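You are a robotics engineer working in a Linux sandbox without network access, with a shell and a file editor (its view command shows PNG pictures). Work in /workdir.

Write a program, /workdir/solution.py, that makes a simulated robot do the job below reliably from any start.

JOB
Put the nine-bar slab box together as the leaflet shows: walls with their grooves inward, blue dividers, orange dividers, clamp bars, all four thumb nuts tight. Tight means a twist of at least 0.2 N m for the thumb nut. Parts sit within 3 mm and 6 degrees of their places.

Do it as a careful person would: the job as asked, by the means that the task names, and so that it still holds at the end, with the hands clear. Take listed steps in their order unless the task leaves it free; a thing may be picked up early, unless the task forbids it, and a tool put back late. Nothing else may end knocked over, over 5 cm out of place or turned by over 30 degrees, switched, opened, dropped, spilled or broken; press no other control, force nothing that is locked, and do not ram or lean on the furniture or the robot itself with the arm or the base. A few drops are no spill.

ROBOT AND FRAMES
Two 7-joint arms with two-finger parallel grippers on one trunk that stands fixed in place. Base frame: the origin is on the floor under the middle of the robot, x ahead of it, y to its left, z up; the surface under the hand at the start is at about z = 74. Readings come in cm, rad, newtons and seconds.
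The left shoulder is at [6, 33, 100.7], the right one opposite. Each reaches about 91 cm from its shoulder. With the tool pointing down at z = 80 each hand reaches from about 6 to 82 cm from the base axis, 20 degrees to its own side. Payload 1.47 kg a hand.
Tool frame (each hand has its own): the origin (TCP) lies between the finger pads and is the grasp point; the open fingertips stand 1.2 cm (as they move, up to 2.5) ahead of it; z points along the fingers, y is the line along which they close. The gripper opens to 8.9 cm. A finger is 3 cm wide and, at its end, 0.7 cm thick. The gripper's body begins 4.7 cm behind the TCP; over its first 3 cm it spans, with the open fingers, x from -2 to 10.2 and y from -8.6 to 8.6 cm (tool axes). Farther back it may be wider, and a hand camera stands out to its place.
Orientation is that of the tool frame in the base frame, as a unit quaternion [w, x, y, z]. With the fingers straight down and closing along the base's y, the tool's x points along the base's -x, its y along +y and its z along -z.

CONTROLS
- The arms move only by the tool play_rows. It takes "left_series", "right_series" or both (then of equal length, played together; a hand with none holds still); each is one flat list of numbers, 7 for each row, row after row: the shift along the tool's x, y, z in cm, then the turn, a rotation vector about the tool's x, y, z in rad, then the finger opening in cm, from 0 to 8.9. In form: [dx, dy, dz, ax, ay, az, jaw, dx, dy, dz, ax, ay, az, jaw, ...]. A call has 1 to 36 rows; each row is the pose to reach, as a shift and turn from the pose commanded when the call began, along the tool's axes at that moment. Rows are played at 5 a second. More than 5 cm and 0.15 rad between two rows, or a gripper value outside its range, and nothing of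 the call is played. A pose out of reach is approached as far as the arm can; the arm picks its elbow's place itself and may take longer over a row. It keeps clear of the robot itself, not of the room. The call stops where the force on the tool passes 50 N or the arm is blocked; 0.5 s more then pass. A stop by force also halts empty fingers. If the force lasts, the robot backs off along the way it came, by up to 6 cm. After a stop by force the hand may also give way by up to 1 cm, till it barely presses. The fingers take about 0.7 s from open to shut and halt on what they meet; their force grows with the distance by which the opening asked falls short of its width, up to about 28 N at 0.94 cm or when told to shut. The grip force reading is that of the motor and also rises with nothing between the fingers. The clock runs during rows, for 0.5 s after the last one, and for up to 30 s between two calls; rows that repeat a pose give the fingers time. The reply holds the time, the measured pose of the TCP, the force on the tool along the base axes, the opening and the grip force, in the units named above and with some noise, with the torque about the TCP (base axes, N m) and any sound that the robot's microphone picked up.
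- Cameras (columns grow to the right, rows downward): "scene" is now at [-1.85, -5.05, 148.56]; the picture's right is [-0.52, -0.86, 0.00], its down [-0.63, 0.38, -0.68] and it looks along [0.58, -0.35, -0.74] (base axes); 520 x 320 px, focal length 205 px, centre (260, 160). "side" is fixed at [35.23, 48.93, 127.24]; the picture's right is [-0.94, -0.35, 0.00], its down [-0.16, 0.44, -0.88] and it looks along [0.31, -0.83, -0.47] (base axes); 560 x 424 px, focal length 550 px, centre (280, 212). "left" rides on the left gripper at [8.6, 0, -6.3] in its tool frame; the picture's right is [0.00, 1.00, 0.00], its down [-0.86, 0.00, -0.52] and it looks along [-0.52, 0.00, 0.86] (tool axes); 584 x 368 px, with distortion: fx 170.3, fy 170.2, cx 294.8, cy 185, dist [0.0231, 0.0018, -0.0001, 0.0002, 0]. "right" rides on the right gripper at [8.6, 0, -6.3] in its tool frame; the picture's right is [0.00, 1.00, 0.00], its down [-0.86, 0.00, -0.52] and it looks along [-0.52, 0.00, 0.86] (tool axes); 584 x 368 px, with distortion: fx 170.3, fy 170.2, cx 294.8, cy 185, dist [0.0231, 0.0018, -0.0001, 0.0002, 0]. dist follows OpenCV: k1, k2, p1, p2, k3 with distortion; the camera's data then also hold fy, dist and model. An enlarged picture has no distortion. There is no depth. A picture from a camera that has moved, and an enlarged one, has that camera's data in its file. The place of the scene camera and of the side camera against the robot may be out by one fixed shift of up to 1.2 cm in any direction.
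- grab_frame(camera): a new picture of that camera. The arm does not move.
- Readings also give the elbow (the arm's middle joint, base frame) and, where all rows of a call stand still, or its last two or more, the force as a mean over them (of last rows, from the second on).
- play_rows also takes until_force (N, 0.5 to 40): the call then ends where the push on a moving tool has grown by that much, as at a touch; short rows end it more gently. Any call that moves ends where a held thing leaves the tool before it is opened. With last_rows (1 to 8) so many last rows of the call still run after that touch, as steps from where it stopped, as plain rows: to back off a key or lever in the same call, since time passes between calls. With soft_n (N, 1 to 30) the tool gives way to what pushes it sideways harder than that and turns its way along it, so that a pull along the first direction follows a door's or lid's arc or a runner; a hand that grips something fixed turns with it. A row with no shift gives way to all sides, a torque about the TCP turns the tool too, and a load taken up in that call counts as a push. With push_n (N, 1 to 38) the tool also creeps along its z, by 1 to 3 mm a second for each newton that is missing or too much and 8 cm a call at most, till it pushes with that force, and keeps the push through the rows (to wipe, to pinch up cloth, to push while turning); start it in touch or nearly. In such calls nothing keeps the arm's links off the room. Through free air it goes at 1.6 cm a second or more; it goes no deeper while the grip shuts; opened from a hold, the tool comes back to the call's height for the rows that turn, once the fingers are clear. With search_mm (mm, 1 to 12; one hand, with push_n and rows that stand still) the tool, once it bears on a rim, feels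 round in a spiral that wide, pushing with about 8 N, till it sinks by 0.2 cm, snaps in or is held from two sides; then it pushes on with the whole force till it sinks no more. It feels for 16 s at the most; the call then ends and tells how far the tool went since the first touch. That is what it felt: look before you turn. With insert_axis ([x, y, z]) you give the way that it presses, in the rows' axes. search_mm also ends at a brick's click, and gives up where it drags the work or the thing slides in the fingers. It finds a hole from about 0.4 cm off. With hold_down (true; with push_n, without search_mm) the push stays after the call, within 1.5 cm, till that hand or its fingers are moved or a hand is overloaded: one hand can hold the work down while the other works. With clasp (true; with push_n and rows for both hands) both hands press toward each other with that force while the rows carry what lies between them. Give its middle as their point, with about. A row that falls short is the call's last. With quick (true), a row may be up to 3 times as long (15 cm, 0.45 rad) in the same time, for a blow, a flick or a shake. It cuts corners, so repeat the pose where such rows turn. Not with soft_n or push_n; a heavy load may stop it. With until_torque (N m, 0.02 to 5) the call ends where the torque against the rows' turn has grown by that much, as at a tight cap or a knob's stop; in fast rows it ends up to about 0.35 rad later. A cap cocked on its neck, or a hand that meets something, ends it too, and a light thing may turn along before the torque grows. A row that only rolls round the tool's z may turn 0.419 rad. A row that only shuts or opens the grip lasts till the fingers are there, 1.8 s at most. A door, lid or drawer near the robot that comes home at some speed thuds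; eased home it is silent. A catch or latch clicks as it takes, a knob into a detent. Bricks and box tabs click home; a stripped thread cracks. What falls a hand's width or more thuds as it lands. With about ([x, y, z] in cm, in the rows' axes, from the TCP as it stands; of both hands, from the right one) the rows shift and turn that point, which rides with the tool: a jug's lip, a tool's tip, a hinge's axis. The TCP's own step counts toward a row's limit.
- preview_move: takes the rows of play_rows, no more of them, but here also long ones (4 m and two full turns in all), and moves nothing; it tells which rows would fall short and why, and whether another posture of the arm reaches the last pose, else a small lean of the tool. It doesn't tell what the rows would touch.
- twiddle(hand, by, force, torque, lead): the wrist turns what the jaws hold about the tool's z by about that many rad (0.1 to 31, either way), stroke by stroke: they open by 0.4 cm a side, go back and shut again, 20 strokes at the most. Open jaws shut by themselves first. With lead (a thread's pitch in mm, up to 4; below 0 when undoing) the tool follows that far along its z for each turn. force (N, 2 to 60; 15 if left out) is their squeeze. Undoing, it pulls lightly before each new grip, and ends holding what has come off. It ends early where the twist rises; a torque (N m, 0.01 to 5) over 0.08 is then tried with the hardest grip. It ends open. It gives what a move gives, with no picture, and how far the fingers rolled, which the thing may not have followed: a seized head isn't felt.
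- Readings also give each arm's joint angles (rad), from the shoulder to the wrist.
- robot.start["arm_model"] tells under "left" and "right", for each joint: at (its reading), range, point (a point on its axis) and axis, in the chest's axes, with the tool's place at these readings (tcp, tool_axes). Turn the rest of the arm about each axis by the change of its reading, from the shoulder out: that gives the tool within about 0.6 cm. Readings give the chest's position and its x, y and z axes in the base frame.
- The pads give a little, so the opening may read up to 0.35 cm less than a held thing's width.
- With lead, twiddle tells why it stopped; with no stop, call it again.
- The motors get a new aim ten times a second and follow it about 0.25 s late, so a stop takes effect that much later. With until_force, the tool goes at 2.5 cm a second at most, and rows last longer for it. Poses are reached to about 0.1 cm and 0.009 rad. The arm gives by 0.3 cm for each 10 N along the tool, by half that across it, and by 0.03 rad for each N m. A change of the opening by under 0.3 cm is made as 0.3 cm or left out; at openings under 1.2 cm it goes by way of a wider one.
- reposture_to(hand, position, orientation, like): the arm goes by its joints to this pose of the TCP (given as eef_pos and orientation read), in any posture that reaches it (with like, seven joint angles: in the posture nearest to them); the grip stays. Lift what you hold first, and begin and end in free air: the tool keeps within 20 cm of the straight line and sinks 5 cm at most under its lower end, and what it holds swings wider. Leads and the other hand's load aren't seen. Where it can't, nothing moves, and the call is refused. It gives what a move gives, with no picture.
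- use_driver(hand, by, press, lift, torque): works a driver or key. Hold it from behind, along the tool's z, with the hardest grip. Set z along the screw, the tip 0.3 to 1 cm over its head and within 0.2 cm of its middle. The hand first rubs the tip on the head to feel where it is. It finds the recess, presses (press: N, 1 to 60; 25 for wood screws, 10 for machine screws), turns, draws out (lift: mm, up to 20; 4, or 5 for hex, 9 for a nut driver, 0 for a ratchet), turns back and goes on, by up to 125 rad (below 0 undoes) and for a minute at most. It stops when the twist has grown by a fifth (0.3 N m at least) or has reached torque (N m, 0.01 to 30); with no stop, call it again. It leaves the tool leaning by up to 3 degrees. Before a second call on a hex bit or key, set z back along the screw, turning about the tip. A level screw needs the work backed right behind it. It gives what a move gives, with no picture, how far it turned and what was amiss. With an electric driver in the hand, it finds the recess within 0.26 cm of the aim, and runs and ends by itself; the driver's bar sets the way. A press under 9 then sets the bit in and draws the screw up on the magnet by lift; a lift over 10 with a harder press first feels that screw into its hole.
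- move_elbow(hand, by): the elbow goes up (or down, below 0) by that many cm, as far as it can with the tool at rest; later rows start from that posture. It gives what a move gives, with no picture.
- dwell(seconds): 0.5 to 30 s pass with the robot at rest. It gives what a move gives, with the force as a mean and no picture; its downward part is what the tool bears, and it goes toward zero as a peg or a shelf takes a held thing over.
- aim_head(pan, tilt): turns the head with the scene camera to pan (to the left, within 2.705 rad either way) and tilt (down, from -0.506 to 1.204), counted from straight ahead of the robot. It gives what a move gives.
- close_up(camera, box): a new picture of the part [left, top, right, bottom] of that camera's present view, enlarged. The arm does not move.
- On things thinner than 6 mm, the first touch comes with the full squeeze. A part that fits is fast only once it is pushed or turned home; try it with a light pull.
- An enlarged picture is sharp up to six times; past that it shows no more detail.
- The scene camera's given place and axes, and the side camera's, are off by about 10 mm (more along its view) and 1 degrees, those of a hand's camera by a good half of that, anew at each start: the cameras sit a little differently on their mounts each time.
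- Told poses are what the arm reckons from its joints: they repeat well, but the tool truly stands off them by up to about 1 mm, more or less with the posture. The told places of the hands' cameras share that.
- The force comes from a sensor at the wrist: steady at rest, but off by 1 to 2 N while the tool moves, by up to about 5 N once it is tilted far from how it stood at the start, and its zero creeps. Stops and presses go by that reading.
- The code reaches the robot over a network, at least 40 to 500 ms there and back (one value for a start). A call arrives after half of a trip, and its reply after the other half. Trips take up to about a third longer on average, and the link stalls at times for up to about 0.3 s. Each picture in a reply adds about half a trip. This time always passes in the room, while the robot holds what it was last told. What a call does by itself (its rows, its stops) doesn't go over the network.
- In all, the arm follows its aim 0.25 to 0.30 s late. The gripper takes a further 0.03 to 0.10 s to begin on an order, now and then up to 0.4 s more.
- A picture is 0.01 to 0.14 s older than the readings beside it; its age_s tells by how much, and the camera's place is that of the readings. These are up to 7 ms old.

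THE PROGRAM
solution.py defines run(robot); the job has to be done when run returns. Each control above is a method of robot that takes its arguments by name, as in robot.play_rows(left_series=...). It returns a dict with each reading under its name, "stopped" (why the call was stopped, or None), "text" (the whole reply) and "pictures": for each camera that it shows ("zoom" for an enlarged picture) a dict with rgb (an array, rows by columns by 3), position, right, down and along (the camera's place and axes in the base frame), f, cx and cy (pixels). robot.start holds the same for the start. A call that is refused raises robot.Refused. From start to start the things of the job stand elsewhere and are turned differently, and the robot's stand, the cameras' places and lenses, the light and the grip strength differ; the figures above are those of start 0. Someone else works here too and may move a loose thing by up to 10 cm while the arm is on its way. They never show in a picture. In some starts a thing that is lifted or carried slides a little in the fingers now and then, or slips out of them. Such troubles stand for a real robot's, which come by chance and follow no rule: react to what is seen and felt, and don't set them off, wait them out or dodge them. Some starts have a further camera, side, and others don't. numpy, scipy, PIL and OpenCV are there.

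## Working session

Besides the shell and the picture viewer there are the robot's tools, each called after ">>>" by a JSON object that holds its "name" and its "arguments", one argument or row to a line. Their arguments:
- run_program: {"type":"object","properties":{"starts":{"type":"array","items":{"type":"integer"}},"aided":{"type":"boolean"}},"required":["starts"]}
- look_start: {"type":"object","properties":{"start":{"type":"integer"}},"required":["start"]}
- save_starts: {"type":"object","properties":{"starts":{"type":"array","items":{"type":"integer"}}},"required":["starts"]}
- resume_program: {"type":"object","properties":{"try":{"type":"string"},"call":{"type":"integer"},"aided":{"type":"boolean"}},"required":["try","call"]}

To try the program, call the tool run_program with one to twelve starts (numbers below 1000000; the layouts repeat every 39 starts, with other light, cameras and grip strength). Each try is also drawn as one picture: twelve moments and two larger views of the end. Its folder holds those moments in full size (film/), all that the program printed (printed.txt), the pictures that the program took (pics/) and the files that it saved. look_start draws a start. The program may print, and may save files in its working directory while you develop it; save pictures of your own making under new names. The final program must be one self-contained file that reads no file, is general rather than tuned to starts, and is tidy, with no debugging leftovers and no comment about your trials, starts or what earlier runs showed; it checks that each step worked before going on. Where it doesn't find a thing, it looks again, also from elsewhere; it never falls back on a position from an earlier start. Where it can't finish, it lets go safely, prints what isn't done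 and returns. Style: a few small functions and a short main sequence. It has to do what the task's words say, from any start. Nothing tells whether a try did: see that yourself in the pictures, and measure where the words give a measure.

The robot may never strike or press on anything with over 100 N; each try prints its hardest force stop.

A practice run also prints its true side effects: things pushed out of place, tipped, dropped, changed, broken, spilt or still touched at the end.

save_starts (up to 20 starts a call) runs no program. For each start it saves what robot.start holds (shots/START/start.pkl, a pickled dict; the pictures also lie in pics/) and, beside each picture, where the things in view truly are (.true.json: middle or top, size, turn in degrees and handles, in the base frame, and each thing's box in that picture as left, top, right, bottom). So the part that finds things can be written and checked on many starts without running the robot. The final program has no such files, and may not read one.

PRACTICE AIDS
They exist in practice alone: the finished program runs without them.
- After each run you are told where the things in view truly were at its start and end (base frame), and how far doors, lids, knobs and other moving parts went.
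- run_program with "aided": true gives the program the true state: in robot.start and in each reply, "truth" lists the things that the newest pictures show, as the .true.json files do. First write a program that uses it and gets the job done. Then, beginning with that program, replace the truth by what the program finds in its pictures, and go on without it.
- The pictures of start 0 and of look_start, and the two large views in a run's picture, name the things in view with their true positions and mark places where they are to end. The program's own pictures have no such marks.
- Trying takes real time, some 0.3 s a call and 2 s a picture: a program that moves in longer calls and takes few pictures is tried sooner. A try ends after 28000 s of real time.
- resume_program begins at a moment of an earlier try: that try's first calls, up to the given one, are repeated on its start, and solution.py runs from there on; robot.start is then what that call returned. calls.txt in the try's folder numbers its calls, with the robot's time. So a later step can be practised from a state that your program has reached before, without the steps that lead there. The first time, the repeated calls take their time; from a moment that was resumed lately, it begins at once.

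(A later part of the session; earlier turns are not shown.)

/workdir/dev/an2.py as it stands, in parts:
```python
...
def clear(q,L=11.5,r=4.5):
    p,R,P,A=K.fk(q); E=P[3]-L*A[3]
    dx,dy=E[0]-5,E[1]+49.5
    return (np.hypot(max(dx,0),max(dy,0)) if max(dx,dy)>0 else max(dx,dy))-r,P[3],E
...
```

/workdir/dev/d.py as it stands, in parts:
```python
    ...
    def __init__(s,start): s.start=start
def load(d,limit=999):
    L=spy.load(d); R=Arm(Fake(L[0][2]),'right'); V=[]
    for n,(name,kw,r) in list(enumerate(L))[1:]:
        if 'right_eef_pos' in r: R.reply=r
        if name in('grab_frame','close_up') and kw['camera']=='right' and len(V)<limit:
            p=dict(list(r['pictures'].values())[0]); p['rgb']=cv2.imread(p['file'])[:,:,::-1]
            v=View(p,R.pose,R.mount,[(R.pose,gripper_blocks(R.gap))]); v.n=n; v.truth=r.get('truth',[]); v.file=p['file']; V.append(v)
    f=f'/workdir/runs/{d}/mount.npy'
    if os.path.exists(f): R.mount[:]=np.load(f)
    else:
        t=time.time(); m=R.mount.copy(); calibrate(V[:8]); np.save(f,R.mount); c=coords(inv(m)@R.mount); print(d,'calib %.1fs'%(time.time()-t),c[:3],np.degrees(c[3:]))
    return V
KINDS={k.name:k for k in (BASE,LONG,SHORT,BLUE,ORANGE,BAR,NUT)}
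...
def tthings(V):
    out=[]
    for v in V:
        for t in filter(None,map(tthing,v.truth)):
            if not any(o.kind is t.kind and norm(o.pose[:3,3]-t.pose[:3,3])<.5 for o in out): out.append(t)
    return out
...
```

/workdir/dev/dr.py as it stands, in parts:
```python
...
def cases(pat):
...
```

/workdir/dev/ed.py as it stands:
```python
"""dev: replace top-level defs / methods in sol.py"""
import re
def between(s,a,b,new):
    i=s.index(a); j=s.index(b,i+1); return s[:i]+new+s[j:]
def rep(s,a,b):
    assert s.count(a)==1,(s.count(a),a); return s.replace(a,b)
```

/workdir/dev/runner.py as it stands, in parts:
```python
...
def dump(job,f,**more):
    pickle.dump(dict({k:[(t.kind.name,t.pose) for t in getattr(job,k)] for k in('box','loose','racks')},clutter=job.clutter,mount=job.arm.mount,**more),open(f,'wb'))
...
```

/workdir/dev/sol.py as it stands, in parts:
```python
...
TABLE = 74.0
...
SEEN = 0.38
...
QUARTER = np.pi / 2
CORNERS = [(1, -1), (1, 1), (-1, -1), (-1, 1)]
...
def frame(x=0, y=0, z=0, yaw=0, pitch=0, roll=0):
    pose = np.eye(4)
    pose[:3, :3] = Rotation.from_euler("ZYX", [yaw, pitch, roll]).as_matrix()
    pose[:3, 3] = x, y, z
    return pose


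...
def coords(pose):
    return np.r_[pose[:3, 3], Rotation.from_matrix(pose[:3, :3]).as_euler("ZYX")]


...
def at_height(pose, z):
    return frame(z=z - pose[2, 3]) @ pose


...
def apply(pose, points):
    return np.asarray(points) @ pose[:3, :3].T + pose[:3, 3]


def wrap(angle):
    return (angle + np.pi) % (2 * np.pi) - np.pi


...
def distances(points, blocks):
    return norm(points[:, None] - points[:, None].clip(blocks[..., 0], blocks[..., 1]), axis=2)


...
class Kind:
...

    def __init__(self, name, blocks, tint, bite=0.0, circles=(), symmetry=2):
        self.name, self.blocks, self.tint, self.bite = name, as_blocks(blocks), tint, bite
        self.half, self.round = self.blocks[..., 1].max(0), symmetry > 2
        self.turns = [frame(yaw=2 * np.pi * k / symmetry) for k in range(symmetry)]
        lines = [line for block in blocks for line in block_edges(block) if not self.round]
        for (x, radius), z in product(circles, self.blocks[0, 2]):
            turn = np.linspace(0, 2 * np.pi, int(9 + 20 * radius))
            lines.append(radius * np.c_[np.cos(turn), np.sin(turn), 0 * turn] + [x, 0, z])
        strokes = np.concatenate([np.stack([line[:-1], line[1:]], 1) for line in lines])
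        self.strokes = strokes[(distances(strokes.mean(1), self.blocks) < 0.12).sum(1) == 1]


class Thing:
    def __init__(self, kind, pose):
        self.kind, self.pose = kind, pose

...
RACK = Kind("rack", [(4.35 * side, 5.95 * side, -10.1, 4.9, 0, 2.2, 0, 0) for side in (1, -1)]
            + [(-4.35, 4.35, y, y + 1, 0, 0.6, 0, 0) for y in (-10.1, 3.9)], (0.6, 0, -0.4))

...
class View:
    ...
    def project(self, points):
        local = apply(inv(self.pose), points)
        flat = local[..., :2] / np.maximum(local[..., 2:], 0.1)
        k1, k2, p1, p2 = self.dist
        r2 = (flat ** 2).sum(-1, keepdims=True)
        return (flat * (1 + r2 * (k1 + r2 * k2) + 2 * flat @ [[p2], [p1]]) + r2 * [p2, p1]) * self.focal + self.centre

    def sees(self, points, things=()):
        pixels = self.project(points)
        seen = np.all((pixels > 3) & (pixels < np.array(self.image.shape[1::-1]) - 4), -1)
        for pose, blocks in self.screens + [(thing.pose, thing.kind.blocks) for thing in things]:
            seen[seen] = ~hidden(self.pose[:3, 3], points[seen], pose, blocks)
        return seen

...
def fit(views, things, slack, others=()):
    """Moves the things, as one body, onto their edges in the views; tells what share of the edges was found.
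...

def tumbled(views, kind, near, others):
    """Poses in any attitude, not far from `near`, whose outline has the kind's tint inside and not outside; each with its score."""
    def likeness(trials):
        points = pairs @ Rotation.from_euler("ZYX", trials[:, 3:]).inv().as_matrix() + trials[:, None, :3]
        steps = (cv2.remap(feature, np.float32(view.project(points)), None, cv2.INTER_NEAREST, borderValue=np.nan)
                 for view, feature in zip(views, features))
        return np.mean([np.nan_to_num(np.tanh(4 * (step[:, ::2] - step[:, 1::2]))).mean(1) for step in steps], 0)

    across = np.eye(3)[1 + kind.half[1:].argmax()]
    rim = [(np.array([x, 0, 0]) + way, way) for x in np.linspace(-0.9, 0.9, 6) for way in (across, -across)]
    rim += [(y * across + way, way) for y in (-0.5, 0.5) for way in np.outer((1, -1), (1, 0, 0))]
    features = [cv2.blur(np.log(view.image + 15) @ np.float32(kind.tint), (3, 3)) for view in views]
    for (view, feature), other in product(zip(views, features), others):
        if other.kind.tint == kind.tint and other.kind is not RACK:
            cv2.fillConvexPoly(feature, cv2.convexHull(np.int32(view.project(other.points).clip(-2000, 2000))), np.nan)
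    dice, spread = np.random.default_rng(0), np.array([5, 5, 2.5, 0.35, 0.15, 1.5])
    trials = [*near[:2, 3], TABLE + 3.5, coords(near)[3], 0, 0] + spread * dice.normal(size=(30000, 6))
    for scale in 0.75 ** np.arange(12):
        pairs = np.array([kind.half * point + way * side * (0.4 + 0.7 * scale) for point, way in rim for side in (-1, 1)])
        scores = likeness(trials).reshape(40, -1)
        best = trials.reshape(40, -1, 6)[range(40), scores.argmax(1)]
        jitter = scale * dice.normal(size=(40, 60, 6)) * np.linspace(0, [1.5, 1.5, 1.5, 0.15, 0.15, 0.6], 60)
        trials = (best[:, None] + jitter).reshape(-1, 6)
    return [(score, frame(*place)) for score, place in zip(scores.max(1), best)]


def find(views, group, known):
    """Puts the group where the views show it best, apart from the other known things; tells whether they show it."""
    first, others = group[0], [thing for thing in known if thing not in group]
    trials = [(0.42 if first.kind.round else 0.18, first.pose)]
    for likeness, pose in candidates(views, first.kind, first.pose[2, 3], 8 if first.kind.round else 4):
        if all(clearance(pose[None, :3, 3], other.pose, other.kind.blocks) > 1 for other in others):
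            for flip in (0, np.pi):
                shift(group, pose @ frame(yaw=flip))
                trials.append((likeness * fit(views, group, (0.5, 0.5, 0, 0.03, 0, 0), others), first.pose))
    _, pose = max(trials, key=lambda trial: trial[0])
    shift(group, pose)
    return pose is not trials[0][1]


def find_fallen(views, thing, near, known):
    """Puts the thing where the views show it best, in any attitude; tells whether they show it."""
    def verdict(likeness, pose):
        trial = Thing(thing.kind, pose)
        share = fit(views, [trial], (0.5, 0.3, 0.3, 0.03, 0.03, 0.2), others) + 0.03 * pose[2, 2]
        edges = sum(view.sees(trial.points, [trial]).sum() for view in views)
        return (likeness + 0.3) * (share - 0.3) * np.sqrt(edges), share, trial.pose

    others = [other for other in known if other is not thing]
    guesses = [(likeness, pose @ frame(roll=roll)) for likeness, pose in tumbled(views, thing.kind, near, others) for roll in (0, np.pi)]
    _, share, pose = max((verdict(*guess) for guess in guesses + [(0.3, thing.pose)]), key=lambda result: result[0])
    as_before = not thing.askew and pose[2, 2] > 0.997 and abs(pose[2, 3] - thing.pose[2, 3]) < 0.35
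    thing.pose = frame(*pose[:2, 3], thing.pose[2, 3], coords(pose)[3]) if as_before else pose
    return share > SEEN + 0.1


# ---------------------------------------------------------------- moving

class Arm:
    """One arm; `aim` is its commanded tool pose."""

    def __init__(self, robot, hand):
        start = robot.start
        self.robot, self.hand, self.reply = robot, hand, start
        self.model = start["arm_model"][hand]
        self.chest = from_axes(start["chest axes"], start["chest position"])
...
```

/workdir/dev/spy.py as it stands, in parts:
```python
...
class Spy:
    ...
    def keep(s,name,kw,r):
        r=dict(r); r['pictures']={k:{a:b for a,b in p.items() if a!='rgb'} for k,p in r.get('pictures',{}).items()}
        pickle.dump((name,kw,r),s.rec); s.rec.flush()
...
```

```bash
cd /workdir/dev && W=170 ./lg 024_start47 | grep -n '#' | grep -v '#fit base\|box_stayed\|#ease_in \[' | sed -n '22,125p'
```

```text
78: #lower -> -0.02 [68.94 -16.66 79.3 -0.27 0 -180] 6
81:#PRACTICE DROP
87:#search long wall@[68.9 -16.7 77.1 -0.3] [67.92 -22.38 87.94 21.56 -0.13 0.09]
112: #find_fallen long wall True at [64.76 -20.19 78.21 -2.24 1.58 -28.39] true [65.0, -19.8, 76.5] -1.0 0 err [-0.24 -0.39 1.71]
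113:#attempt long wall@[64.8 -20.2 78.2 -2.2] [0 7.8 3.1 0 0 0]
120: #fit long wall n=1 v=2 q=0.38 at [64.52 -19.87 78.5 -1.59] moved [-0.25 0.14 0.4 -0.29 -1.92 13.42] true [65.0, -19.8, 76.5] -1.0 0 err [-0.48 -0.07 2.]
121:#grasp long wall@[64.5 -19.9 78.5 -1.6] [66.03 -19.34 80.63 -1.59 -0.25 165.04]
126: #lower -> 0.02 [66.03 -19.34 80.63 -1.59 -0.25 165.04] 6
128:#set_down long wall@[64.5 -19.9 78.5 -1.6] right
133: #lower -> 2.54 [46. -13. 78.48 -63.45 0 180] 2.50
136:#attempt long wall@[45.3 -11.6 76.5 -63.4] [0 7.8 3.1 0 0 0]
143: #fit long wall n=1 v=2 q=0.65 at [45.52 -12.06 76.5 -63.47] moved [0.53 -0.01 0 -0.02 0 0] true [45.5, -12.0, 76.5] -63.0 0 err [0.02 -0.06 0]
144:#grasp long wall@[45.5 -12.1 76.5 -63.5] [45.52 -12.06 78.7 116.53 0 -180]
149: #lower -> 0.00 [45.52 -12.06 78.7 116.53 0 -180] 6
172: #lower -> 0.30 [61.24 -32.35 79.59 -94.64 0 -180] 4.70
173: #ease_in -> True
181: #attempt -> True
182:#press_home long wall@[61.3 -32.3 77.7 85.3]
187: #lower -> 0.88 [60.92 -32.3 81.8 -94.64 0 -180] 6
189: #press_home -> True
190:#slide_box long wall@[61.3 -32.3 77.7 85.3] -5.16
198:#grasp long wall@[61.2 -32.4 77.7 85.2] [61.17 -32.35 79.9 85.24 0 180]
203: #lower -> 0.00 [61.17 -32.35 79.9 85.24 0 180] 6
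215:#add long wall [0 -7.8 3.1 180 0 0]
216:#attempt long wall@[68.9 -50.2 77.1 180] [0 -7.8 3.1 180 0 0]
223: #fit long wall n=1 v=2 q=0.69 at [68.94 -50.09 77.1 179.81] moved [-0.05 -0.13 0 -0.19 0 0] true [68.9, -50.1, 77.1] -180.0 0 err [0.04 0.01 0]
224:#grasp long wall@[68.9 -50.1 77.1 179.8] [68.94 -50.09 79.3 -0.19 0 -180]
229: #lower -> 0.03 [68.94 -50.09 79.3 -0.19 0 -180] 6
232:#PRACTICE DROP
238:#search long wall@[68.9 -50.1 77.1 179.8] [67.76 -45.84 87.76 -162.75 0.08 0.24]
263: #find_fallen long wall True at [68.62 -47.98 78.15 -161.42 -10.71 -3.62] true [68.6, -47.9, 78.2] -161.0 11 err [0.02 -0.08 -0.05]
264:#attempt long wall@[68.6 -48. 78.1 -161.4] [0 -7.8 3.1 180 0 0]
271: #fit long wall n=1 v=2 q=0.66 at [68.63 -47.9 78.23 -161.41] moved [-0.03 -0.08 0.08 0.05 0.63 0.16] true [68.6, -47.9, 78.2] -161.0 11 err [0.03 0 0.03]
272:#grasp long wall@[68.6 -47.9 78.2 -161.4] [69.02 -47.91 80.39 18.42 7.22 -176.57]
277: #lower -> -0.03 [69.02 -47.91 80.39 18.42 7.22 -176.57] 6
279:#set_down long wall@[68.6 -47.9 78.2 -161.4] right
284: #lower -> 0.29 [40 -64. 78.37 -42.37 -2.86 180] 2.50
287:#attempt long wall@[40 -64. 76.5 137.6] [0 -7.8 3.1 180 0 0]
294: #fit long wall n=1 v=2 q=0.68 at [39.99 -64.04 76.5 137.28] moved [-0.01 0.04 0 -0.35 0 0] true [40.0, -64.1, 76.5] 137.0 0 err [-0.01 0.06 0]
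295:#grasp long wall@[40 -64. 76.5 137.3] [39.99 -64.04 78.7 -42.72 0 180]
300: #lower -> 0.02 [39.99 -64.04 78.7 -42.72 0 180] 6
322: #lower -> 0.34 [71.92 -33.56 79.6 85.31 0 180] 4.70
323: #ease_in -> True
331: #attempt -> True
332:#press_home long wall@[71.9 -33.6 77.7 -94.8]
337: #lower -> 0.87 [72.23 -33.63 81.8 85.31 0 180] 6
339: #press_home -> True
340:#add short wall [9.9 0 3.1 -90 0 0]
341:#attempt short wall@[68.9 -12.4 77.1 -0.2] [9.9 0 3.1 -90 0 0]
348: #fit short wall n=1 v=2 q=0.70 at [68.9 -12.36 77.1 -0.19] moved [-0.01 0.07 0 -0.01 0 0] true [68.9, -12.4, 77.1] 0.0 0 err [0 0.04 0]
349:#grasp short wall@[68.9 -12.4 77.1 -0.2] [68.9 -12.36 79.3 -0.19 0 -180]
354: #lower -> 0.03 [68.9 -12.36 79.3 -0.19 0 -180] 6
376: #lower -> 0.27 [65.19 -23.03 79.63 -4.8 0 -180] 4.70
377: #ease_in -> True
385: #attempt -> True
386:#press_home short wall@[65.1 -23.1 77.7 -5.1]
391: #lower -> 0.86 [65.12 -22.72 81.8 -4.8 0 180] 6
393: #press_home -> True
394:#add short wall [-9.9 0 3.1 90 0 0]
395:#attempt short wall@[68.9 -54.5 77.1 180] [-9.9 0 3.1 90 0 0]
402: #fit short wall n=1 v=2 q=0.72 at [68.9 -54.4 77.1 179.96] moved [-0.01 -0.13 0 -0.04 0 0] true [68.9, -54.4, 77.1] -180.0 0 err [0 0 0]
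403:#grasp short wall@[68.9 -54.4 77.1 180] [68.9 -54.4 79.3 -0.04 0 -180]
408: #lower -> 0.04 [68.9 -54.4 79.3 -0.04 0 -180] 6
411:#PRACTICE DROP
417:#search short wall@[68.9 -54.4 77.1 180] [67.8 -43.76 88.28 178.05 0.23 0]
442: #find_fallen short wall True at [70.12 -46.22 78.39 176.04 -4.38 7.15] true [70.1, -46.0, 76.5] 177.0 180 err [0.02 -0.22 1.89]
443:#attempt short wall@[70.1 -46.2 78.4 176.] [-9.9 0 3.1 90 0 0]
450: #fit short wall n=1 v=2 q=0.44 at [70.27 -46.29 78.26 175.76] moved [-0.17 0.04 -0.13 -0.34 0.41 7.45] true [70.1, -46.0, 76.5] 177.0 180 err [0.17 -0.29 1.76]
451:#grasp short wall@[70.3 -46.3 78.3 175.8] [67.48 -45.53 80.59 -4.24 3.94 165.38]
456: #lower -> 0.05 [67.48 -45.53 80.59 -4.24 3.94 165.38] 6
458:#set_down short wall@[70.3 -46.3 78.3 175.8] right
463: #lower -> 2.21 [43. -64. 78.42 -39.97 0 180] 2.50
466:#attempt short wall@[45.4 -66. 76.5 140] [-9.9 0 3.1 90 0 0]
473: #fit short wall n=1 v=2 q=0.46 at [45.67 -66.46 76.5 139.77] moved [-0.56 0.16 0 -0.26 0 0] true [45.3, -66.0, 76.5] 140.0 180 err [0.37 -0.46 0]
474:#grasp short wall@[45.7 -66.5 76.5 139.8] [45.67 -66.46 78.7 -40.23 0 180]
479: #lower -> 0.02 [45.67 -66.46 78.7 -40.23 0 180] 6
528: #lower -> 4.64 [63.78 -42.78 79.62 -4.89 0 -180] 4.70
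529: #ease_in -> False
550: #lower -> 3.42 [63.43 -42.76 79.62 -4.89 0 -180] 4.70
551: #ease_in -> False
572: #lower -> 3.23 [63.44 -42.74 79.62 -4.86 0 -180] 4.70
573: #ease_in -> False
574:#set_down short wall@[45.7 -66.5 76.5 139.8] right
579: #lower -> 1.56 [40 -64. 78.42 -42.37 0 180] 2.50
582:#attempt short wall@[40 -64. 76.5 137.6] [-9.9 0 3.1 90 0 0]
589: #fit short wall n=1 v=2 q=0.45 at [39.64 -63.95 76.5 136.68] moved [0.34 0.2 0 -0.96 0 0] true [39.2, -63.5, 76.5] 137.0 180 err [0.44 -0.45 0]
590:#grasp short wall@[39.6 -63.9 76.5 136.7] [39.64 -63.95 78.7 -43.32 0 180]
595: #lower -> -0.02 [39.64 -63.95 78.7 -43.32 0 180] 6
645: #lower -> 4.15 [63.8 -42.8 79.58 -4.84 0 -180] 4.70
646: #ease_in -> False
667: #lower -> 3.38 [63.48 -42.74 79.58 -4.85 0 -180] 4.70
668: #ease_in -> False
689: #lower -> 3.25 [63.49 -42.76 79.58 -4.74 0 -180] 4.70
690: #ease_in -> False
691:#set_down short wall@[39.6 -63.9 76.5 136.7] right
696: #lower -> 0.17 [40 -64. 78.38 -42.37 0 180] 2.50
699:#attempt short wall@[40 -64. 76.5 137.6] [-9.9 0 3.1 90 0 0]
706: #fit short wall n=1 v=2 q=0.44 at [39.16 -63.31 76.5 137.3] moved [1.09 0.06 0 -0.34 0 0] true [39.6, -63.7, 76.5] 137.0 180 err [-0.44 0.39 0]
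707:#grasp short wall@[39.2 -63.3 76.5 137.3] [39.16 -63.31 78.7 -42.7 0 180]
712: #lower -> -0.00 [39.16 -63.31 78.7 -42.7 0 180] 6
771: #lower -> 2.46 [63.49 -42.78 79.61 -6.81 0 -180] 4.70
772: #ease_in -> False
793: #lower -> 2.46 [63.38 -42.74 79.61 -5.05 0 -180] 4.70
794: #ease_in -> False
```

```bash
cd /workdir/dev && W=170 ./lg 024_start54 | grep -n '#' | grep -v '#fit base\|box_stayed\|#ease_in \[\|press_home\|#attempt' | awk '/PRACTICE/{p=1} p' | head -100
```

```text
270:#PRACTICE DROP
276:#search short wall@[68.9 -49.4 77.1 -179.7] [62.36 -34.78 89.55 -179.89 0.23 0]
301: #find_fallen short wall True at [64.34 -36.64 80.55 -176.25 2.25 87.96] true [64.2, -36.7, 80.5] -176.0 90 err [0.14 0.06 0.05]
309: #fit short wall n=1 v=2 q=0.80 at [64.21 -36.63 80.56 -176.2] moved [0.13 0.01 0.01 0.29 0.03 0.74] true [64.2, -36.7, 80.5] -176.0 90 err [0.01 0.07 0.06]
310:#grasp short wall@[64.2 -36.6 80.6 -176.2] [64.15 -36.67 82.36 3.8 -1.97 -178.7]
315: #lower -> -0.03 [64.18 -36.65 81.46 3.8 -1.97 -178.7] 6
317:#set_down short wall@[64.2 -36.6 80.6 -176.2] right
319:#turn_upright short wall@[64.2 -36.6 80.6 -176.2]
328:#grasp short wall@[46. -10 95. 89.8] [45.95 -9.97 97.24 -90.16 0 -180]
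333: #lower -> 0.03 [45.95 -9.97 97.24 -90.16 0 -180] 6
341: #lower -> 0.21 [40 -1. 78.42 43.28 0 180] 2.50
351: #fit short wall n=1 v=2 q=0.79 at [40.2 -0.81 76.5 -136.97] moved [-0.22 -0.01 0 -0.25 0 0] true [40.2, -0.8, 76.5] -137.0 0 err [0 -0.01 0]
352:#grasp short wall@[40.2 -0.8 76.5 -137.] [40.2 -0.81 78.7 43.03 0 180]
357: #lower -> 0.05 [40.2 -0.81 78.7 43.03 0 180] 6
379: #lower -> 0.27 [64.17 -38.24 79.64 -0.17 0 -180] 4.70
380: #ease_in -> True
394: #lower -> 0.80 [64.22 -38.59 81.8 -0.17 0 180] 6
397:#add blue divider [0 2.45 3.05 0 0 0]
405: #fit blue divider n=1 v=2 q=0.83 at [68.9 -53.38 77.05 -179.91] moved [0.02 0 0 0.05 0 0] true [68.9, -53.4, 77.1] -180.0 0 err [0 0.02 -0.05]
406:#grasp blue divider@[68.9 -53.4 77.1 -179.9] [68.9 -53.38 79.2 0.09 0 180]
411: #lower -> -0.01 [68.9 -53.38 79.2 0.09 0 180] 6
414:#PRACTICE DROP
420:#search blue divider@[68.9 -53.4 77.1 -179.9] [64.27 -44.13 88.39 -143.89 0.22 0.07]
445: #find_fallen blue divider True at [68.3 -44.86 76.74 -166.47 -0.07 90.8] true [68.3, -44.9, 76.5] -166.0 90 err [0 0.04 0.24]
453: #fit blue divider n=1 v=2 q=0.83 at [68.27 -44.8 76.76 -166.43] moved [0.02 0.02 0.06 -0.7 0.03 -0.65] true [68.3, -44.9, 76.5] -166.0 90 err [-0.03 0.1 0.26]
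454:#grasp blue divider@[68.3 -44.8 76.8 -166.4] [68.24 -44.8 79.01 13.57 -0.64 179.85]
459: #lower -> -0.07 [68.25 -44.8 78.11 13.57 -0.64 179.85] 6
461:#set_down blue divider@[68.3 -44.8 76.8 -166.4] right
463:#turn_upright blue divider@[68.3 -44.8 76.8 -166.4]
473:#grasp blue divider@[46. -10 94.7 90.1] [45.96 -10.04 96.81 -89.92 0 180]
478: #lower -> -0.01 [45.96 -10.04 96.81 -89.92 0 180] 6
486: #lower -> 0.22 [40 -1. 78.27 43.28 0 180] 2.50
496: #fit blue divider n=1 v=2 q=0.84 at [39.99 -1.03 76.45 -137.01] moved [0.03 0.01 0 -0.29 0 0] true [40.0, -1.0, 76.5] -137.0 0 err [-0.01 -0.03 -0.05]
497:#grasp blue divider@[40 -1. 76.4 -137.] [39.99 -1.03 78.6 42.99 0 -180]
502: #lower -> -0.08 [39.99 -1.03 78.6 42.99 0 -180] 6
524: #lower -> 0.30 [61.76 -28.35 79.43 89.71 0 180] 4.70
525: #ease_in -> True
539: #lower -> 0.84 [61.36 -28.35 81.7 89.71 0 180] 6
542:#add blue divider [0 -2.45 3.05 0 0 0]
550: #fit blue divider n=1 v=2 q=0.79 at [68.84 -3.35 77.05 0.02] moved [-0.05 0.01 0 0.1 0 0] true [68.9, -3.4, 77.1] 0.0 0 err [-0.06 0.05 -0.05]
551:#grasp blue divider@[68.8 -3.4 77.1 0] [68.84 -3.35 79.2 0.02 0 180]
556: #lower -> -0.07 [68.84 -3.35 79.2 0.02 0 180] 6
578: #lower -> 0.26 [66.68 -28.39 79.5 89.83 0 180] 4.70
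579: #ease_in -> True
593: #lower -> 0.84 [66.34 -28.37 81.7 89.83 0 180] 6
596:#add orange divider [3.15 0 3.05 90 0 0]
604: #fit orange divider n=1 v=2 q=0.85 at [68.91 -56.95 77.05 -179.9] moved [0 0.08 0 0.06 0 0] true [68.9, -56.9, 77.1] -180.0 0 err [0.01 -0.05 -0.05]
605:#grasp orange divider@[68.9 -57. 77. -179.9] [68.91 -56.95 79.2 0.1 0 -180]
610: #lower -> -0.01 [68.91 -56.95 79.2 0.1 0 -180] 6
613:#PRACTICE DROP
619:#search orange divider@[68.9 -57. 77. -179.9] [68.68 -52.85 87.74 -179.77 0 0.11]
645: #find_fallen orange divider True at [68.8 -56.97 77.05 179.76 0 0] true [68.8, -56.9, 77.1] -180.0 0 err [0 -0.07 -0.05]
654: #fit orange divider n=1 v=2 q=0.82 at [68.76 -56.93 77.05 -179.91] moved [0.04 -0.03 0 0.34 0 0] true [68.8, -56.9, 77.1] -180.0 0 err [-0.04 -0.03 -0.05]
655:#grasp orange divider@[68.8 -56.9 77. -179.9] [68.76 -56.93 79.2 0.09 0 180]
660: #lower -> 0.02 [68.76 -56.93 79.2 0.09 0 180] 6
682: #lower -> 0.27 [64.22 -25.17 79.57 -0.16 0 -180] 4.70
683: #ease_in -> True
697: #lower -> 0.86 [64.25 -25.47 81.7 -0.16 0 180] 6
700:#add orange divider [-3.15 0 3.05 90 0 0]
708: #fit orange divider n=1 v=2 q=0.79 at [68.84 0.12 77.05 0.13] moved [-0.05 -0.01 0 0.21 0 0] true [68.9, 0.1, 77.1] 0.0 0 err [-0.06 0.02 -0.05]
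709:#grasp orange divider@[68.8 0.1 77. 0.1] [68.8 0.12 79.21 0.13 -5.73 180]
714: #lower -> 0.09 [68.8 0.12 79.21 0.13 -5.73 180] 6
717:#PRACTICE DROP
723:#search orange divider@[68.8 0.1 77. 0.1] [65.98 -18.1 88.67 0.11 2.98 0]
748: #find_fallen orange divider True at [66.8 -16.25 76.63 -2.53 2.66 3.81] true [66.8, -16.3, 76.5] -2.0 0 err [0 0.05 0.13]
756: #fit orange divider n=1 v=2 q=0.87 at [66.82 -16.28 76.55 -2.07] moved [0.03 -0.03 -0.08 0.58 -1.83 -2.12] true [66.8, -16.3, 76.5] -2.0 0 err [0.02 0.02 0.05]
757:#grasp orange divider@[66.8 -16.3 76.5 -2.1] [66.85 -16.34 78.69 -2.07 0.8 -178.28]
762: #lower -> 3.85 [66.85 -16.34 78.69 -2.07 0.8 -178.28] 6
763:#grasp raised Dropped(array([[1. , 0.04, 0.01, 66.82],
769:#search orange divider@[66.8 -16.3 76.5 -2.1] [66.82 -16.28 76.55 -2.07 0.8 1.72]
794: #find_fallen orange divider True at [66.74 -16.34 76.75 -2.48 -0.4 1.83] true [66.8, -16.3, 76.5] -2.0 0 err [-0.06 -0.04 0.25]
802: #fit orange divider n=1 v=2 q=0.88 at [66.77 -16.33 76.6 -1.98] moved [0.03 0.01 -0.16 0.49 0.05 0.18] true [66.8, -16.3, 76.5] -2.0 0 err [-0.03 -0.03 0.1]
803:#grasp orange divider@[66.8 -16.3 76.6 -2.] [66.76 -16.4 78.75 -1.98 -0.37 -178.]
808: #lower -> 3.92 [66.76 -16.4 78.75 -1.98 -0.37 -178.] 6
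809:#grasp raised Dropped(array([[1. , 0.03, -0.01, 66.77],
815:#search orange divider@[66.8 -16.3 76.6 -2.] [66.77 -16.33 76.6 -1.98 -0.37 2.]
840: #find_fallen orange divider True at [66.94 -16.35 76.71 -2.18 0.13 1.61] true [66.8, -16.3, 76.5] -2.0 0 err [0.14 -0.05 0.21]
848: #fit orange divider n=1 v=2 q=0.88 at [66.78 -16.28 76.54 -2.1] moved [-0.16 0.06 -0.17 0.06 0.75 0.61] true [66.8, -16.3, 76.5] -2.0 0 err [-0.02 0.02 0.04]
849:#grasp orange divider@[66.8 -16.3 76.5 -2.1] [66.81 -16.36 78.69 -2.1 0.88 -177.78]
854: #lower -> 3.92 [66.81 -16.36 78.69 -2.1 0.88 -177.78] 6
855:#grasp raised Dropped(array([[1. , 0.04, 0.01, 66.78],
861:#search orange divider@[66.8 -16.3 76.5 -2.1] [66.78 -16.28 76.54 -2.1 0.88 2.22]
886: #find_fallen orange divider True at [66.86 -16.39 76.66 -2.37 0.44 1.91] true [66.8, -16.3, 76.5] -2.0 0 err [0.06 -0.09 0.16]
894: #fit orange divider n=1 v=2 q=0.87 at [66.74 -16.31 76.58 -1.99] moved [-0.12 0.07 -0.08 0.39 -0.43 -0.03] true [66.8, -16.3, 76.5] -2.0 0 err [-0.06 -0.01 0.08]
895:#grasp orange divider@[66.7 -16.3 76.6 -2.] [66.74 -16.38 78.73 -1.99 0 -178.11]
900: #lower -> 3.26 [66.74 -16.38 78.73 -1.99 0 -178.11] 6
901:#grasp raised Dropped(array([[1. , 0.03, 0 , 66.74],
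907:#search orange divider@[66.7 -16.3 76.6 -2.] [66.74 -16.31 76.58 -1.99 0 1.89]
932: #find_fallen orange divider True at [64.34 -18.49 77.75 -0.54 -1.36 -166.7] true [66.8, -16.3, 76.5] -2.0 0 err [-2.46 -2.19 1.25]
940: #fit orange divider n=1 v=2 q=0.79 at [64.26 -18.53 77.54 -0.73] moved [-0.09 0.1 0.19 0.38 -0.76 1.23] true [66.8, -16.3, 76.5] -2.0 0 err [-2.54 -2.23 1.04]
941:#grasp orange divider@[64.3 -18.5 77.5 -0.7] [64.23 -19.07 79.62 -0.73 -0.54 -165.47]
946: #lower -> 2.74 [64.23 -19.07 79.62 -0.73 -0.54 -165.47] 6
947:#grasp raised Dropped(array([[1. , -0.01, 0.01, 64.26],
953:#search orange divider@[64.3 -18.5 77.5 -0.7] [64.26 -18.53 77.54 -0.73 -0.54 -165.47]
978: #find_fallen orange divider True at [64.07 -18.49 77.84 0.01 0.24 -166.65] true [66.8, -16.3, 76.5] -2.0 0 err [-2.73 -2.19 1.34]
986: #fit orange divider n=1 v=2 q=0.83 at [64.42 -18.4 78.04 0.38] moved [0.35 -0.13 -0.18 -0.71 1.36 -0.45] true [66.8, -16.3, 76.5] -2.0 0 err [-2.38 -2.1 1.54]
987:#grasp orange divider@[64.4 -18.4 78. 0.4] [64.37 -18.88 80.13 0.38 -1.25 -167.1]
992: #lower -> 2.20 [64.37 -18.88 80.13 0.38 -1.25 -167.1] 6
993:#grasp raised Dropped(array([[1. , 0.01, 0.02, 64.42],
999:#search orange divider@[64.4 -18.4 78. 0.4] [64.42 -18.4 78.04 0.38 -1.25 -167.1]
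```

```bash
cd /workdir/dev && cat >> dr.py <<'E'
def searches(pat):
    for d in sorted(glob.glob(f'/workdir/runs/{pat}')):
        sts=[(int(f.split('state')[-1][:-4]),pickle.load(open(f,'rb'))) for f in glob.glob(d+'/state*.pkl')]
        sts=sorted([x for x in sts if 'near' in x[1]],key=lambda x:x[0])
        if not sts: continue
        V=load(d.split('/')[-1],keep=lambda n:n<45 or any(0<n-m<40 for m,_ in sts))
        for n,st in sts:
            for k in('box','loose','racks'): st[k]=[Thing(KINDS[n],p) for n,p in st[k]]
            st['known']=st['box']+st['loose']+st['racks']; t=st['thing']=st['loose'][st['index']]; st['kind']=t.kind; st['at']=st['near']
            st['views']=[v for v in V if v.n>n][:8]; st['name']=d.split('/')[-1][1:3]+'.'+d.split('start')[-1]+'_'+str(n)
            U=[u for v in st['views'] for u in v.truth if u['name']==t.kind.name and all(norm(o.pose[:3,3]-u['centre'])>.8 for o in st['known'] if o is not t and o.kind is t.kind)]
            if U: st['true']=min(U,key=lambda u:norm(u['centre'][:2]-st['at'][:2,3])); yield st
def allcases(pat):
    for c in cases(pat):
        c['thing']=Thing(c['kind'],at_height(frame(*coords(c['at'])[:4]),77.1)); yield c
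    yield from searches(pat)
E
python - <<'E'
from ed import *
s=open('d.py').read()
s=rep(s,"def load(d,limit=999):","def load(d,limit=999,keep=lambda n:True):")
s=rep(s,"and len(V)<limit:","and len(V)<limit and keep(n):")
open('d.py','w').write(s)
s=open('sol.py').read()
s=between(s,'def tumbled(','def find(views','''def tumbled(views, features, kind, near, side):
    """Poses around `near`, with that side more or less up, at which it stands out in the views' features; each with its score."""
    def likeness(trials):
        points = pairs @ Rotation.from_euler("ZYX", trials[:, 3:]).inv().as_matrix() + trials[:, None, :3]
        steps = (cv2.remap(feature, np.float32(view.project(points)), None, cv2.INTER_NEAREST, borderValue=np.nan)
                 for view, feature in zip(views, features))
        return np.mean([np.nan_to_num(np.tanh(4 * (step[:, ::2] - step[:, 1::2]))).mean(1) for step in steps], 0)

    face = kind.half[[0, 1 + side, 0]]
    rim = [((x, y, 0), (0, y, 0)) for x in np.linspace(-0.9, 0.9, 6) for y in (1, -1)] + [((x, y / 2, 0), (x, 0, 0)) for x, y in CORNERS]
    dice, spread = np.random.default_rng(0), np.array([5, 5, 2.5, 0.35, 0.15, 0.2 + side])
    trials = [*near[:2, 3], TABLE + 4, coords(near)[3], 0, 0] + spread * dice.normal(size=(24000, 6))
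    for scale in 0.75 ** np.arange(12):
        margin = 0.4 + 0.7 * scale
        pairs = np.array([face * point + np.multiply(way, out) for point, way in rim for out in (-min(margin, face[1]), margin)])
        scores = likeness(trials).reshape(20, -1)
        best = trials.reshape(20, -1, 6)[range(20), scores.argmax(1)]
        trials = (best[:, None] + scale * dice.normal(size=(20, 80, 6)) * np.linspace(0, 0.5 * spread, 80)).reshape(-1, 6)
    return [(score, frame(*place) @ frame(z=-kind.half[2 - side], roll=side * QUARTER)) for score, place in zip(scores.max(1), best)]


''')
s=between(s,'def find_fallen(','# ---------------------------------------------------------------- moving','''def find_fallen(views, thing, near, known):
    """Puts the thing where the views show it best, in any attitude; tells whether they show it."""
    def verdict(likeness, pose):
        trial = Thing(kind, pose)
        share = fit(views, [trial], (0.5, 0.3, 0.3, 0.03, 0.03, 0.2), others) + 0.02 * pose[2, 2]
        edges = sum(view.sees(trial.points, [trial]).sum() for view in views)
        core = (trial.points + trial.pose[:3, 3]) / 2 + (0, 0, 0.3)
        buried = sum(np.mean(distances(apply(inv(other.pose), core), other.kind.blocks).min(1) == 0) for other in others)
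        LOG.append((likeness, share, edges, buried, trial.pose))
        return (likeness + 0.1) * (share - 0.3 - buried) * np.sqrt(edges), share, trial.pose

    kind, others = thing.kind, [other for other in known if other is not thing]
    features = [cv2.blur(np.log(view.image + 15) @ np.float32(kind.tint), (3, 3)) for view in views]
    for (view, feature), other in product(zip(views, features), others):
        if other.kind.tint == kind.tint:
            cv2.fillConvexPoly(feature, cv2.convexHull(np.int32(view.project(other.points).clip(-2000, 2000))), np.nan)
    guesses = [(likeness, pose @ frame(roll=roll)) for side in (0, 1)
               for likeness, pose in tumbled(views, features, kind, near, side) for roll in (0, np.pi)]
    _, share, pose = max((verdict(*guess) for guess in guesses + [(0.3, thing.pose)]), key=lambda result: result[0])
    as_before = not thing.askew and pose[2, 2] > 0.997 and abs(pose[2, 3] - thing.pose[2, 3]) < 0.35
    thing.pose = frame(*pose[:2, 3], thing.pose[2, 3], coords(pose)[3]) if as_before else pose
    return share > SEEN + 0.1

LOG=[]
''')
s=rep(s,"for y in (-10.1, 3.9)], (0.6, 0, -0.4))","for y in (-10.1, 3.9)])")
s=rep(s,"def __init__(self, name, blocks, tint, bite","def __init__(self, name, blocks, tint=None, bite")
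open('sol.py','w').write(s)
E
cat > t11.py <<'E'
from dr import *
import sys
def e(p,t): return np.r_[p[:3,3]-t['centre'],np.degrees(wrap(coords(p)[3]-np.radians(t['yaw']))),np.degrees(np.arccos(min(1,p[2,2])))-t['tilt']].round(1)
P={}
for c in allcases(sys.argv[1]):
    sol.LOG.clear(); t0=time.time(); t=c['thing']; r=find_fallen(c['views'][:8],t,c['at'],c['known']); P[c['name']]=t.pose
    R=sorted([((l+.1)*(s-.3-b)*n**.5,l,s,b,p) for l,s,n,b,p in sol.LOG],key=lambda x:-x[0]); ok=lambda x:norm(e(x[4],c['true'])[:3])<.7 and abs(e(x[4],c['true'])[4])<12
    f=lambda X:'%.1f(%.2f/%.2f/%.2f)'%X[0][:4] if X else '-'
    G=[x for x in R if ok(x)]
    print(c['name'],c['kind'].name[:6],'%.0fs'%(time.time()-t0),int(r),int(t.askew),c['true']['tilt'],e(t.pose,c['true']),len(G),f(G),'flip',f([x for x in R if not ok(x) and norm(e(x[4],c['true'])[:3])<.7]),'bad',f([x for x in R if norm(e(x[4],c['true'])[:3])>1]),flush=True)
pickle.dump(P,open('fallen.pkl','wb'))
E
(python t11.py '022_*' > /tmp/a.txt &  python t11.py '024_*' > /tmp/b.txt; wait; cat /tmp/a.txt /tmp/b.txt)
```

```text
Still running in the background as job /tmp/bash_jobs.1000/155cc2e03f30 (pid 6746).
```

```bash
cat /tmp/a.txt /tmp/b.txt; top -bn1 | head -12
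```

```text
46_189 short  33s 1 1 90 [-0.7  0.1  0.1 -0.2 -2.9] 3 4.5(0.33/0.65/0.00) flip - bad 4.8(0.46/0.60/0.00)
46_242 short  44s 1 1 90 [-0.1  0.1 -0.1 -0.3 -2.1] 29 11.3(0.59/0.78/0.00) flip - bad 5.6(0.42/0.68/0.00)
46_296 orange 47s 1 1 46 [-0.1  0.2 -0.1  0.9  5.4] 21 7.6(0.48/0.67/0.00) flip 4.7(0.47/0.54/0.00) bad 3.1(0.30/0.53/0.00)
46_349 orange 44s 1 1 90 [-0.2  0.   0.1  0.3 -1. ] 24 4.4(0.40/0.57/0.00) flip - bad 1.8(0.32/0.43/0.00)
47_83 long w 36s 1 1 90 [ 0.  -0.1  0.1  0.   1.1] 37 9.9(0.62/0.78/0.00) flip 5.0(0.57/0.51/0.00) bad 0.8(0.23/0.45/0.08)
47_136 blue d 42s 1 1 107 [ 0.1 -0.1  0.   0.5 -2. ] 19 9.9(0.54/0.70/0.00) flip 6.9(0.54/0.58/0.00) bad 2.7(0.24/0.58/0.05)
47_189 blue d 48s 1 1 99 [-0.  -0.  -0.   0.2 -2.1] 19 11.1(0.55/0.75/0.00) flip 8.0(0.55/0.62/0.00) bad 3.0(0.32/0.49/0.00)
49_154 short  49s 1 1 22 [ 0.1 -0.1 -0.1 -0.   1.1] 11 9.2(0.56/0.73/0.00) flip 5.0(0.55/0.58/0.00) bad 1.7(0.37/0.43/0.00)
49_205 short  40s 1 0 0 [-0.  -0.2  0.  -0.2  0. ] 14 8.2(0.60/0.70/0.00) flip 6.1(0.60/0.60/0.00) bad 3.1(0.33/0.54/0.00)
49_259 orange 47s 1 1 90 [ 0.1 -0.2  0.2 -0.3 -1.4] 40 10.0(0.54/0.73/0.00) flip - bad 2.8(0.24/0.63/0.07)
49_310 orange 41s 1 0 0 [ 0.1 -0.2  0.  -0.3  0. ] 16 5.1(0.30/0.74/0.00) flip 4.4(0.30/0.66/0.00) bad 2.9(0.31/0.57/0.00)
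54_83 long w 49s 1 1 0 [0. 0. 0. 0. 1.] 19 10.7(0.50/0.82/0.00) flip 7.0(0.50/0.70/0.00) bad 4.5(0.36/0.63/0.00)
54_136 blue d 57s 1 1 107 [-0.   0.   0.1  0.  -1.7] 19 13.7(0.57/0.84/0.00) flip 10.1(0.57/0.70/0.00) bad 5.9(0.36/0.63/0.00)
024_start47 calib 3.8s [ 0.04 -0.04  2.13] [ 0.87 -0.58 -0.12]
24.47_63 long w 57s 1 1 0 [ 0.1 -0.  -0.1 -0.5  1.4] 13 8.4(0.51/0.73/0.00) flip 4.9(0.51/0.55/0.00) bad 4.4(0.44/0.59/0.06)
24.47_180 long w 63s 1 1 11 [ 0.  -0.1 -0.  -0.3 -0.4] 12 7.5(0.50/0.67/0.00) flip 5.5(0.50/0.59/0.00) bad 3.2(0.39/0.49/0.00)
24.47_314 short  47s 1 1 180 [   0.    -0.4    0.1   -0.7 -174.3] 14 7.2(0.58/0.66/0.00) flip 7.4(0.57/0.67/0.00) bad 3.5(0.45/0.52/0.00)
24.47_1181 short  36s 1 1 90 [-0.2 -0.1 -0.1  0.6 -2.7] 29 7.1(0.49/0.69/0.00) flip 2.9(0.32/0.53/0.00) bad 2.6(0.33/0.50/0.00)
024_start54 calib 5.6s [-0.2   0.98  0.16] [ 0.68 -0.03  0.33]
24.54_199 short  36s 1 1 90 [ 0.1  0.1  0.  -0.2 -2.1] 13 7.2(0.40/0.84/0.00) flip - bad 5.2(0.38/0.71/0.00)
24.54_311 blue d 53s 1 1 90 [-0.   0.1  0.3 -0.4  0.9] 40 13.5(0.57/0.83/0.00) flip - bad 3.4(0.26/0.58/0.00)
24.54_462 orange 53s 1 0 0 [ 0.1 -0.  -0.1 -0.1  0. ] 26 7.0(0.38/0.82/0.00) flip 5.6(0.38/0.71/0.00) bad 3.2(0.31/0.58/0.00)
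24.54_543 orange 45s 1 1 0 [ 0.1  0.   0.1 -0.5  4. ] 11 7.4(0.34/0.85/0.00) flip 6.3(0.33/0.77/0.00) bad 5.8(0.29/0.78/0.00)
24.54_579 orange 45s 1 1 0 [-0.  -0.   0.2 -0.4  2.1] 13 7.1(0.32/0.85/0.00) flip 6.0(0.32/0.75/0.00) bad 6.2(0.29/0.80/0.00)
24.54_615 orange 38s 1 1 0 [ 0.1 -0.   0.1 -0.2  2. ] 14 7.6(0.34/0.86/0.00) flip 6.4(0.34/0.77/0.00) bad 5.7(0.33/0.80/0.07)
24.54_651 orange 47s 1 1 0 [ 0.1 -0.1  0.1 -0.6  1.5] 14 7.5(0.34/0.85/0.00) flip 6.3(0.32/0.77/0.00) bad 5.3(0.31/0.78/0.06)
24.54_687 orange 47s 1 1 0 [0.  0.  0.2 0.  3.7] 12 7.3(0.33/0.85/0.00) flip 6.3(0.33/0.77/0.00) bad 6.6(0.33/0.80/0.00)
top - 12:14:49 up  6:54,  0 users,  load average: 3.99, 3.46, 2.00
Tasks: 84 total, 3 running, 81 sleep, 0 d-sleep, 0 stopped, 0 zombie
%Cpu(s): 97.7 us,  0.0 sy,  0.0 ni,  0.0 id,  0.0 wa,  0.0 hi,  0.0 si,  2.3 st 
MiB Mem :   3984.7 total,   2640.0 free,   1207.5 used,    374.7 buff/cache     
MiB Swap:      0.0 total,      0.0 free,      0.0 used.   2777.3 avail Mem 

  PID USER      PR  NI    VIRT    RES    SHR S  %CPU  %MEM     TIME+ COMMAND
 6752 agent     20   0  923784 454700  55452 R 109.5  11.1   9:41.63 python3.13
 6753 agent     20   0 1054812 558652  60584 R  85.7  13.7   9:37.91 python3.13
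    1 root      10 -10   66064  13904  10048 S   0.0   0.3   1:35.28 process_a+
    2 root      20   0       0      0      0 S   0.0   0.0   0:00.00 kthreadd
    3 root      20   0       0      0      0 S   0.0   0.0   0:00.00 pool_work+
```

```bash
kill -- -$(cat /tmp/bash_jobs.1000/155cc2e03f30/pid); tail -4 /tmp/a.txt; tail -7 /tmp/b.txt; cd /workdir/dev && cat > t15.py <<'E'
from d import *
import sys,re,glob
for d in sorted(sum([glob.glob('../runs/'+p) for p in sys.argv[1:]],[])):
    d=d.split('/')[-1]; todo=[]; n=0
    for l in open(f'../runs/{d}/log.txt'):
        if l[0].isdigit(): n=int(l.split()[0])
        m=re.match(r'  #fit (\w+ (?:wall|divider)) n=1 v=2 q=(\S+) at \[(.*?)\]',l)
        if m: todo.append((n,KINDS[m[1]],np.array(m[3].split(),float)))
    todo=[t for t in todo if min(abs(t[2][2]-np.array([77.1,77.05,76.5,76.45])))<.001][:12]
    V=load(d,keep=lambda n:n<45 or any(0<=m-n<4 for m,_,_ in todo)); out=[]
    for n,k,c in todo:
        vs=[v for v in V if 0<=n-v.n<4]; p=frame(*c[:3],np.radians(c[3])); T=[t for t in tthings(vs) if norm(t.pose[:3,3]-c[:3])>1]
        q=[fit(vs,[Thing(k,p@frame(roll=r))],(.6,.3,0,.02,0,0),T) for r in (0,np.pi)]
        out.append('%s%s %.2f%+.2f'%(k.name[0],'*'*int(c[2]<77),q[0],q[1]-q[0]))
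    print(d,' '.join(out),flush=True)
E
export OMP_NUM_THREADS=1 OPENBLAS_NUM_THREADS=1; timeout 550 python t15.py '020_*' '024_*'
```

```text
49_259 orange 47s 1 1 90 [ 0.1 -0.2  0.2 -0.3 -1.4] 40 10.0(0.54/0.73/0.00) flip - bad 2.8(0.24/0.63/0.07)
49_310 orange 41s 1 0 0 [ 0.1 -0.2  0.  -0.3  0. ] 16 5.1(0.30/0.74/0.00) flip 4.4(0.30/0.66/0.00) bad 2.9(0.31/0.57/0.00)
54_83 long w 49s 1 1 0 [0. 0. 0. 0. 1.] 19 10.7(0.50/0.82/0.00) flip 7.0(0.50/0.70/0.00) bad 4.5(0.36/0.63/0.00)
54_136 blue d 57s 1 1 107 [-0.   0.   0.1  0.  -1.7] 19 13.7(0.57/0.84/0.00) flip 10.1(0.57/0.70/0.00) bad 5.9(0.36/0.63/0.00)
24.54_311 blue d 53s 1 1 90 [-0.   0.1  0.3 -0.4  0.9] 40 13.5(0.57/0.83/0.00) flip - bad 3.4(0.26/0.58/0.00)
24.54_462 orange 53s 1 0 0 [ 0.1 -0.  -0.1 -0.1  0. ] 26 7.0(0.38/0.82/0.00) flip 5.6(0.38/0.71/0.00) bad 3.2(0.31/0.58/0.00)
24.54_543 orange 45s 1 1 0 [ 0.1  0.   0.1 -0.5  4. ] 11 7.4(0.34/0.85/0.00) flip 6.3(0.33/0.77/0.00) bad 5.8(0.29/0.78/0.00)
24.54_579 orange 45s 1 1 0 [-0.  -0.   0.2 -0.4  2.1] 13 7.1(0.32/0.85/0.00) flip 6.0(0.32/0.75/0.00) bad 6.2(0.29/0.80/0.00)
24.54_615 orange 38s 1 1 0 [ 0.1 -0.   0.1 -0.2  2. ] 14 7.6(0.34/0.86/0.00) flip 6.4(0.34/0.77/0.00) bad 5.7(0.33/0.80/0.07)
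24.54_651 orange 47s 1 1 0 [ 0.1 -0.1  0.1 -0.6  1.5] 14 7.5(0.34/0.85/0.00) flip 6.3(0.32/0.77/0.00) bad 5.3(0.31/0.78/0.06)
24.54_687 orange 47s 1 1 0 [0.  0.  0.2 0.  3.7] 12 7.3(0.33/0.85/0.00) flip 6.3(0.33/0.77/0.00) bad 6.6(0.33/0.80/0.00)
020_start41 l 0.78-0.19 l 0.76-0.17 s 0.74-0.21 s 0.80-0.23 b 0.77-0.13 b 0.80-0.15 o 0.79-0.13 o 0.77-0.17 o 0.84-0.23
020_start42 l 0.60-0.13 l 0.67-0.15 s 0.65-0.18 s 0.68-0.19 b 0.56-0.04 b 0.67-0.15 o 0.59-0.06 o 0.64-0.13
020_start43 l 0.68-0.14 l 0.76-0.18 s 0.75-0.17 s 0.72-0.21 b 0.74-0.14 b 0.71-0.09 o 0.76-0.20 o 0.72-0.14
020_start44 l 0.78-0.17 l 0.78-0.18 s 0.80-0.19 s 0.80-0.21 b 0.80-0.16 b 0.75-0.10 b 0.83-0.15 o 0.81-0.19 o 0.76-0.13
020_start45 calib 3.3s [-0.02 -0.27  0.55] [-0.44  0.45  0.16]
020_start45 l 0.75-0.18 l 0.76-0.18 s 0.75-0.21 s 0.78-0.24 b 0.79-0.15 b 0.72-0.08 o 0.79-0.21 o 0.70-0.10
020_start46 calib 3.3s [ 0.29 -0.29  0.32] [-0.62 -0.12  0.36]
020_start46 l 0.68-0.16 l 0.64-0.13 s 0.63-0.13 s 0.69-0.21 b 0.67-0.15 b 0.59-0.07 b 0.60-0.07 b 0.18+0.00
020_start47 calib 3.3s [0.04 0.   2.11] [ 0.8  -0.54 -0.06]
020_start47 l 0.62-0.14 l 0.69-0.17 s 0.66-0.18 s 0.68-0.21 b 0.59-0.09 b 0.70-0.15 o 0.59-0.07 o 0.65-0.15
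020_start48 l 0.69-0.15 l 0.68-0.14 s 0.70-0.21 s 0.69-0.19 b 0.71-0.16 b 0.62-0.08 o 0.71-0.16 o 0.66-0.10
020_start49 calib 3.3s [0.42 0.41 0.01] [-0.48 -0.28  0.09]
020_start49 l 0.73-0.17 l 0.72-0.17 s 0.73-0.21 s 0.17-0.01 s 0.27+0.03 s 0.29+0.03 s 0.28+0.05 s 0.29+0.02
020_start50 calib 3.5s [-0.24 -0.57 -0.54] [ 0.5  -0.38  0.45]
020_start50 l 0.73-0.15 l 0.72-0.17 s 0.72-0.18 s 0.73-0.20 b 0.75-0.16 b 0.68-0.08 o 0.70-0.14 o 0.70-0.10
020_start51 calib 3.2s [-0.34  0.28 -0.7 ] [-0.14 -0.24 -0.15]
020_start51 l 0.81-0.14 l 0.82-0.19 s 0.83-0.23 s 0.79-0.20 b 0.78-0.13 b 0.77-0.09 o 0.80-0.19 o 0.76-0.14
020_start66 calib 3.4s [-0.09 -0.18 -1.95] [-0.02  0.11 -0.28]
020_start66 l 0.74-0.16 l 0.72-0.13 s 0.76-0.20 s 0.74-0.20 b 0.78-0.15 b 0.70-0.08 o 0.77-0.19 o 0.68-0.08
024_start47 l 0.63-0.13 l* 0.65-0.10 l 0.68-0.16 l* 0.68-0.19 s 0.67-0.21 s 0.70-0.20 s* 0.46+0.14 s* 0.45+0.14 s* 0.45+0.13 s* 0.48+0.17 s* 0.49+0.15 s* 0.47+0.15
024_start54 l 0.77-0.13 l 0.78-0.14 s 0.81-0.20 s 0.78-0.20 s* 0.79-0.25 b 0.81-0.12 b* 0.84-0.14 b 0.77-0.11 o 0.81-0.20 o 0.79-0.19 o 0.76-0.12
```

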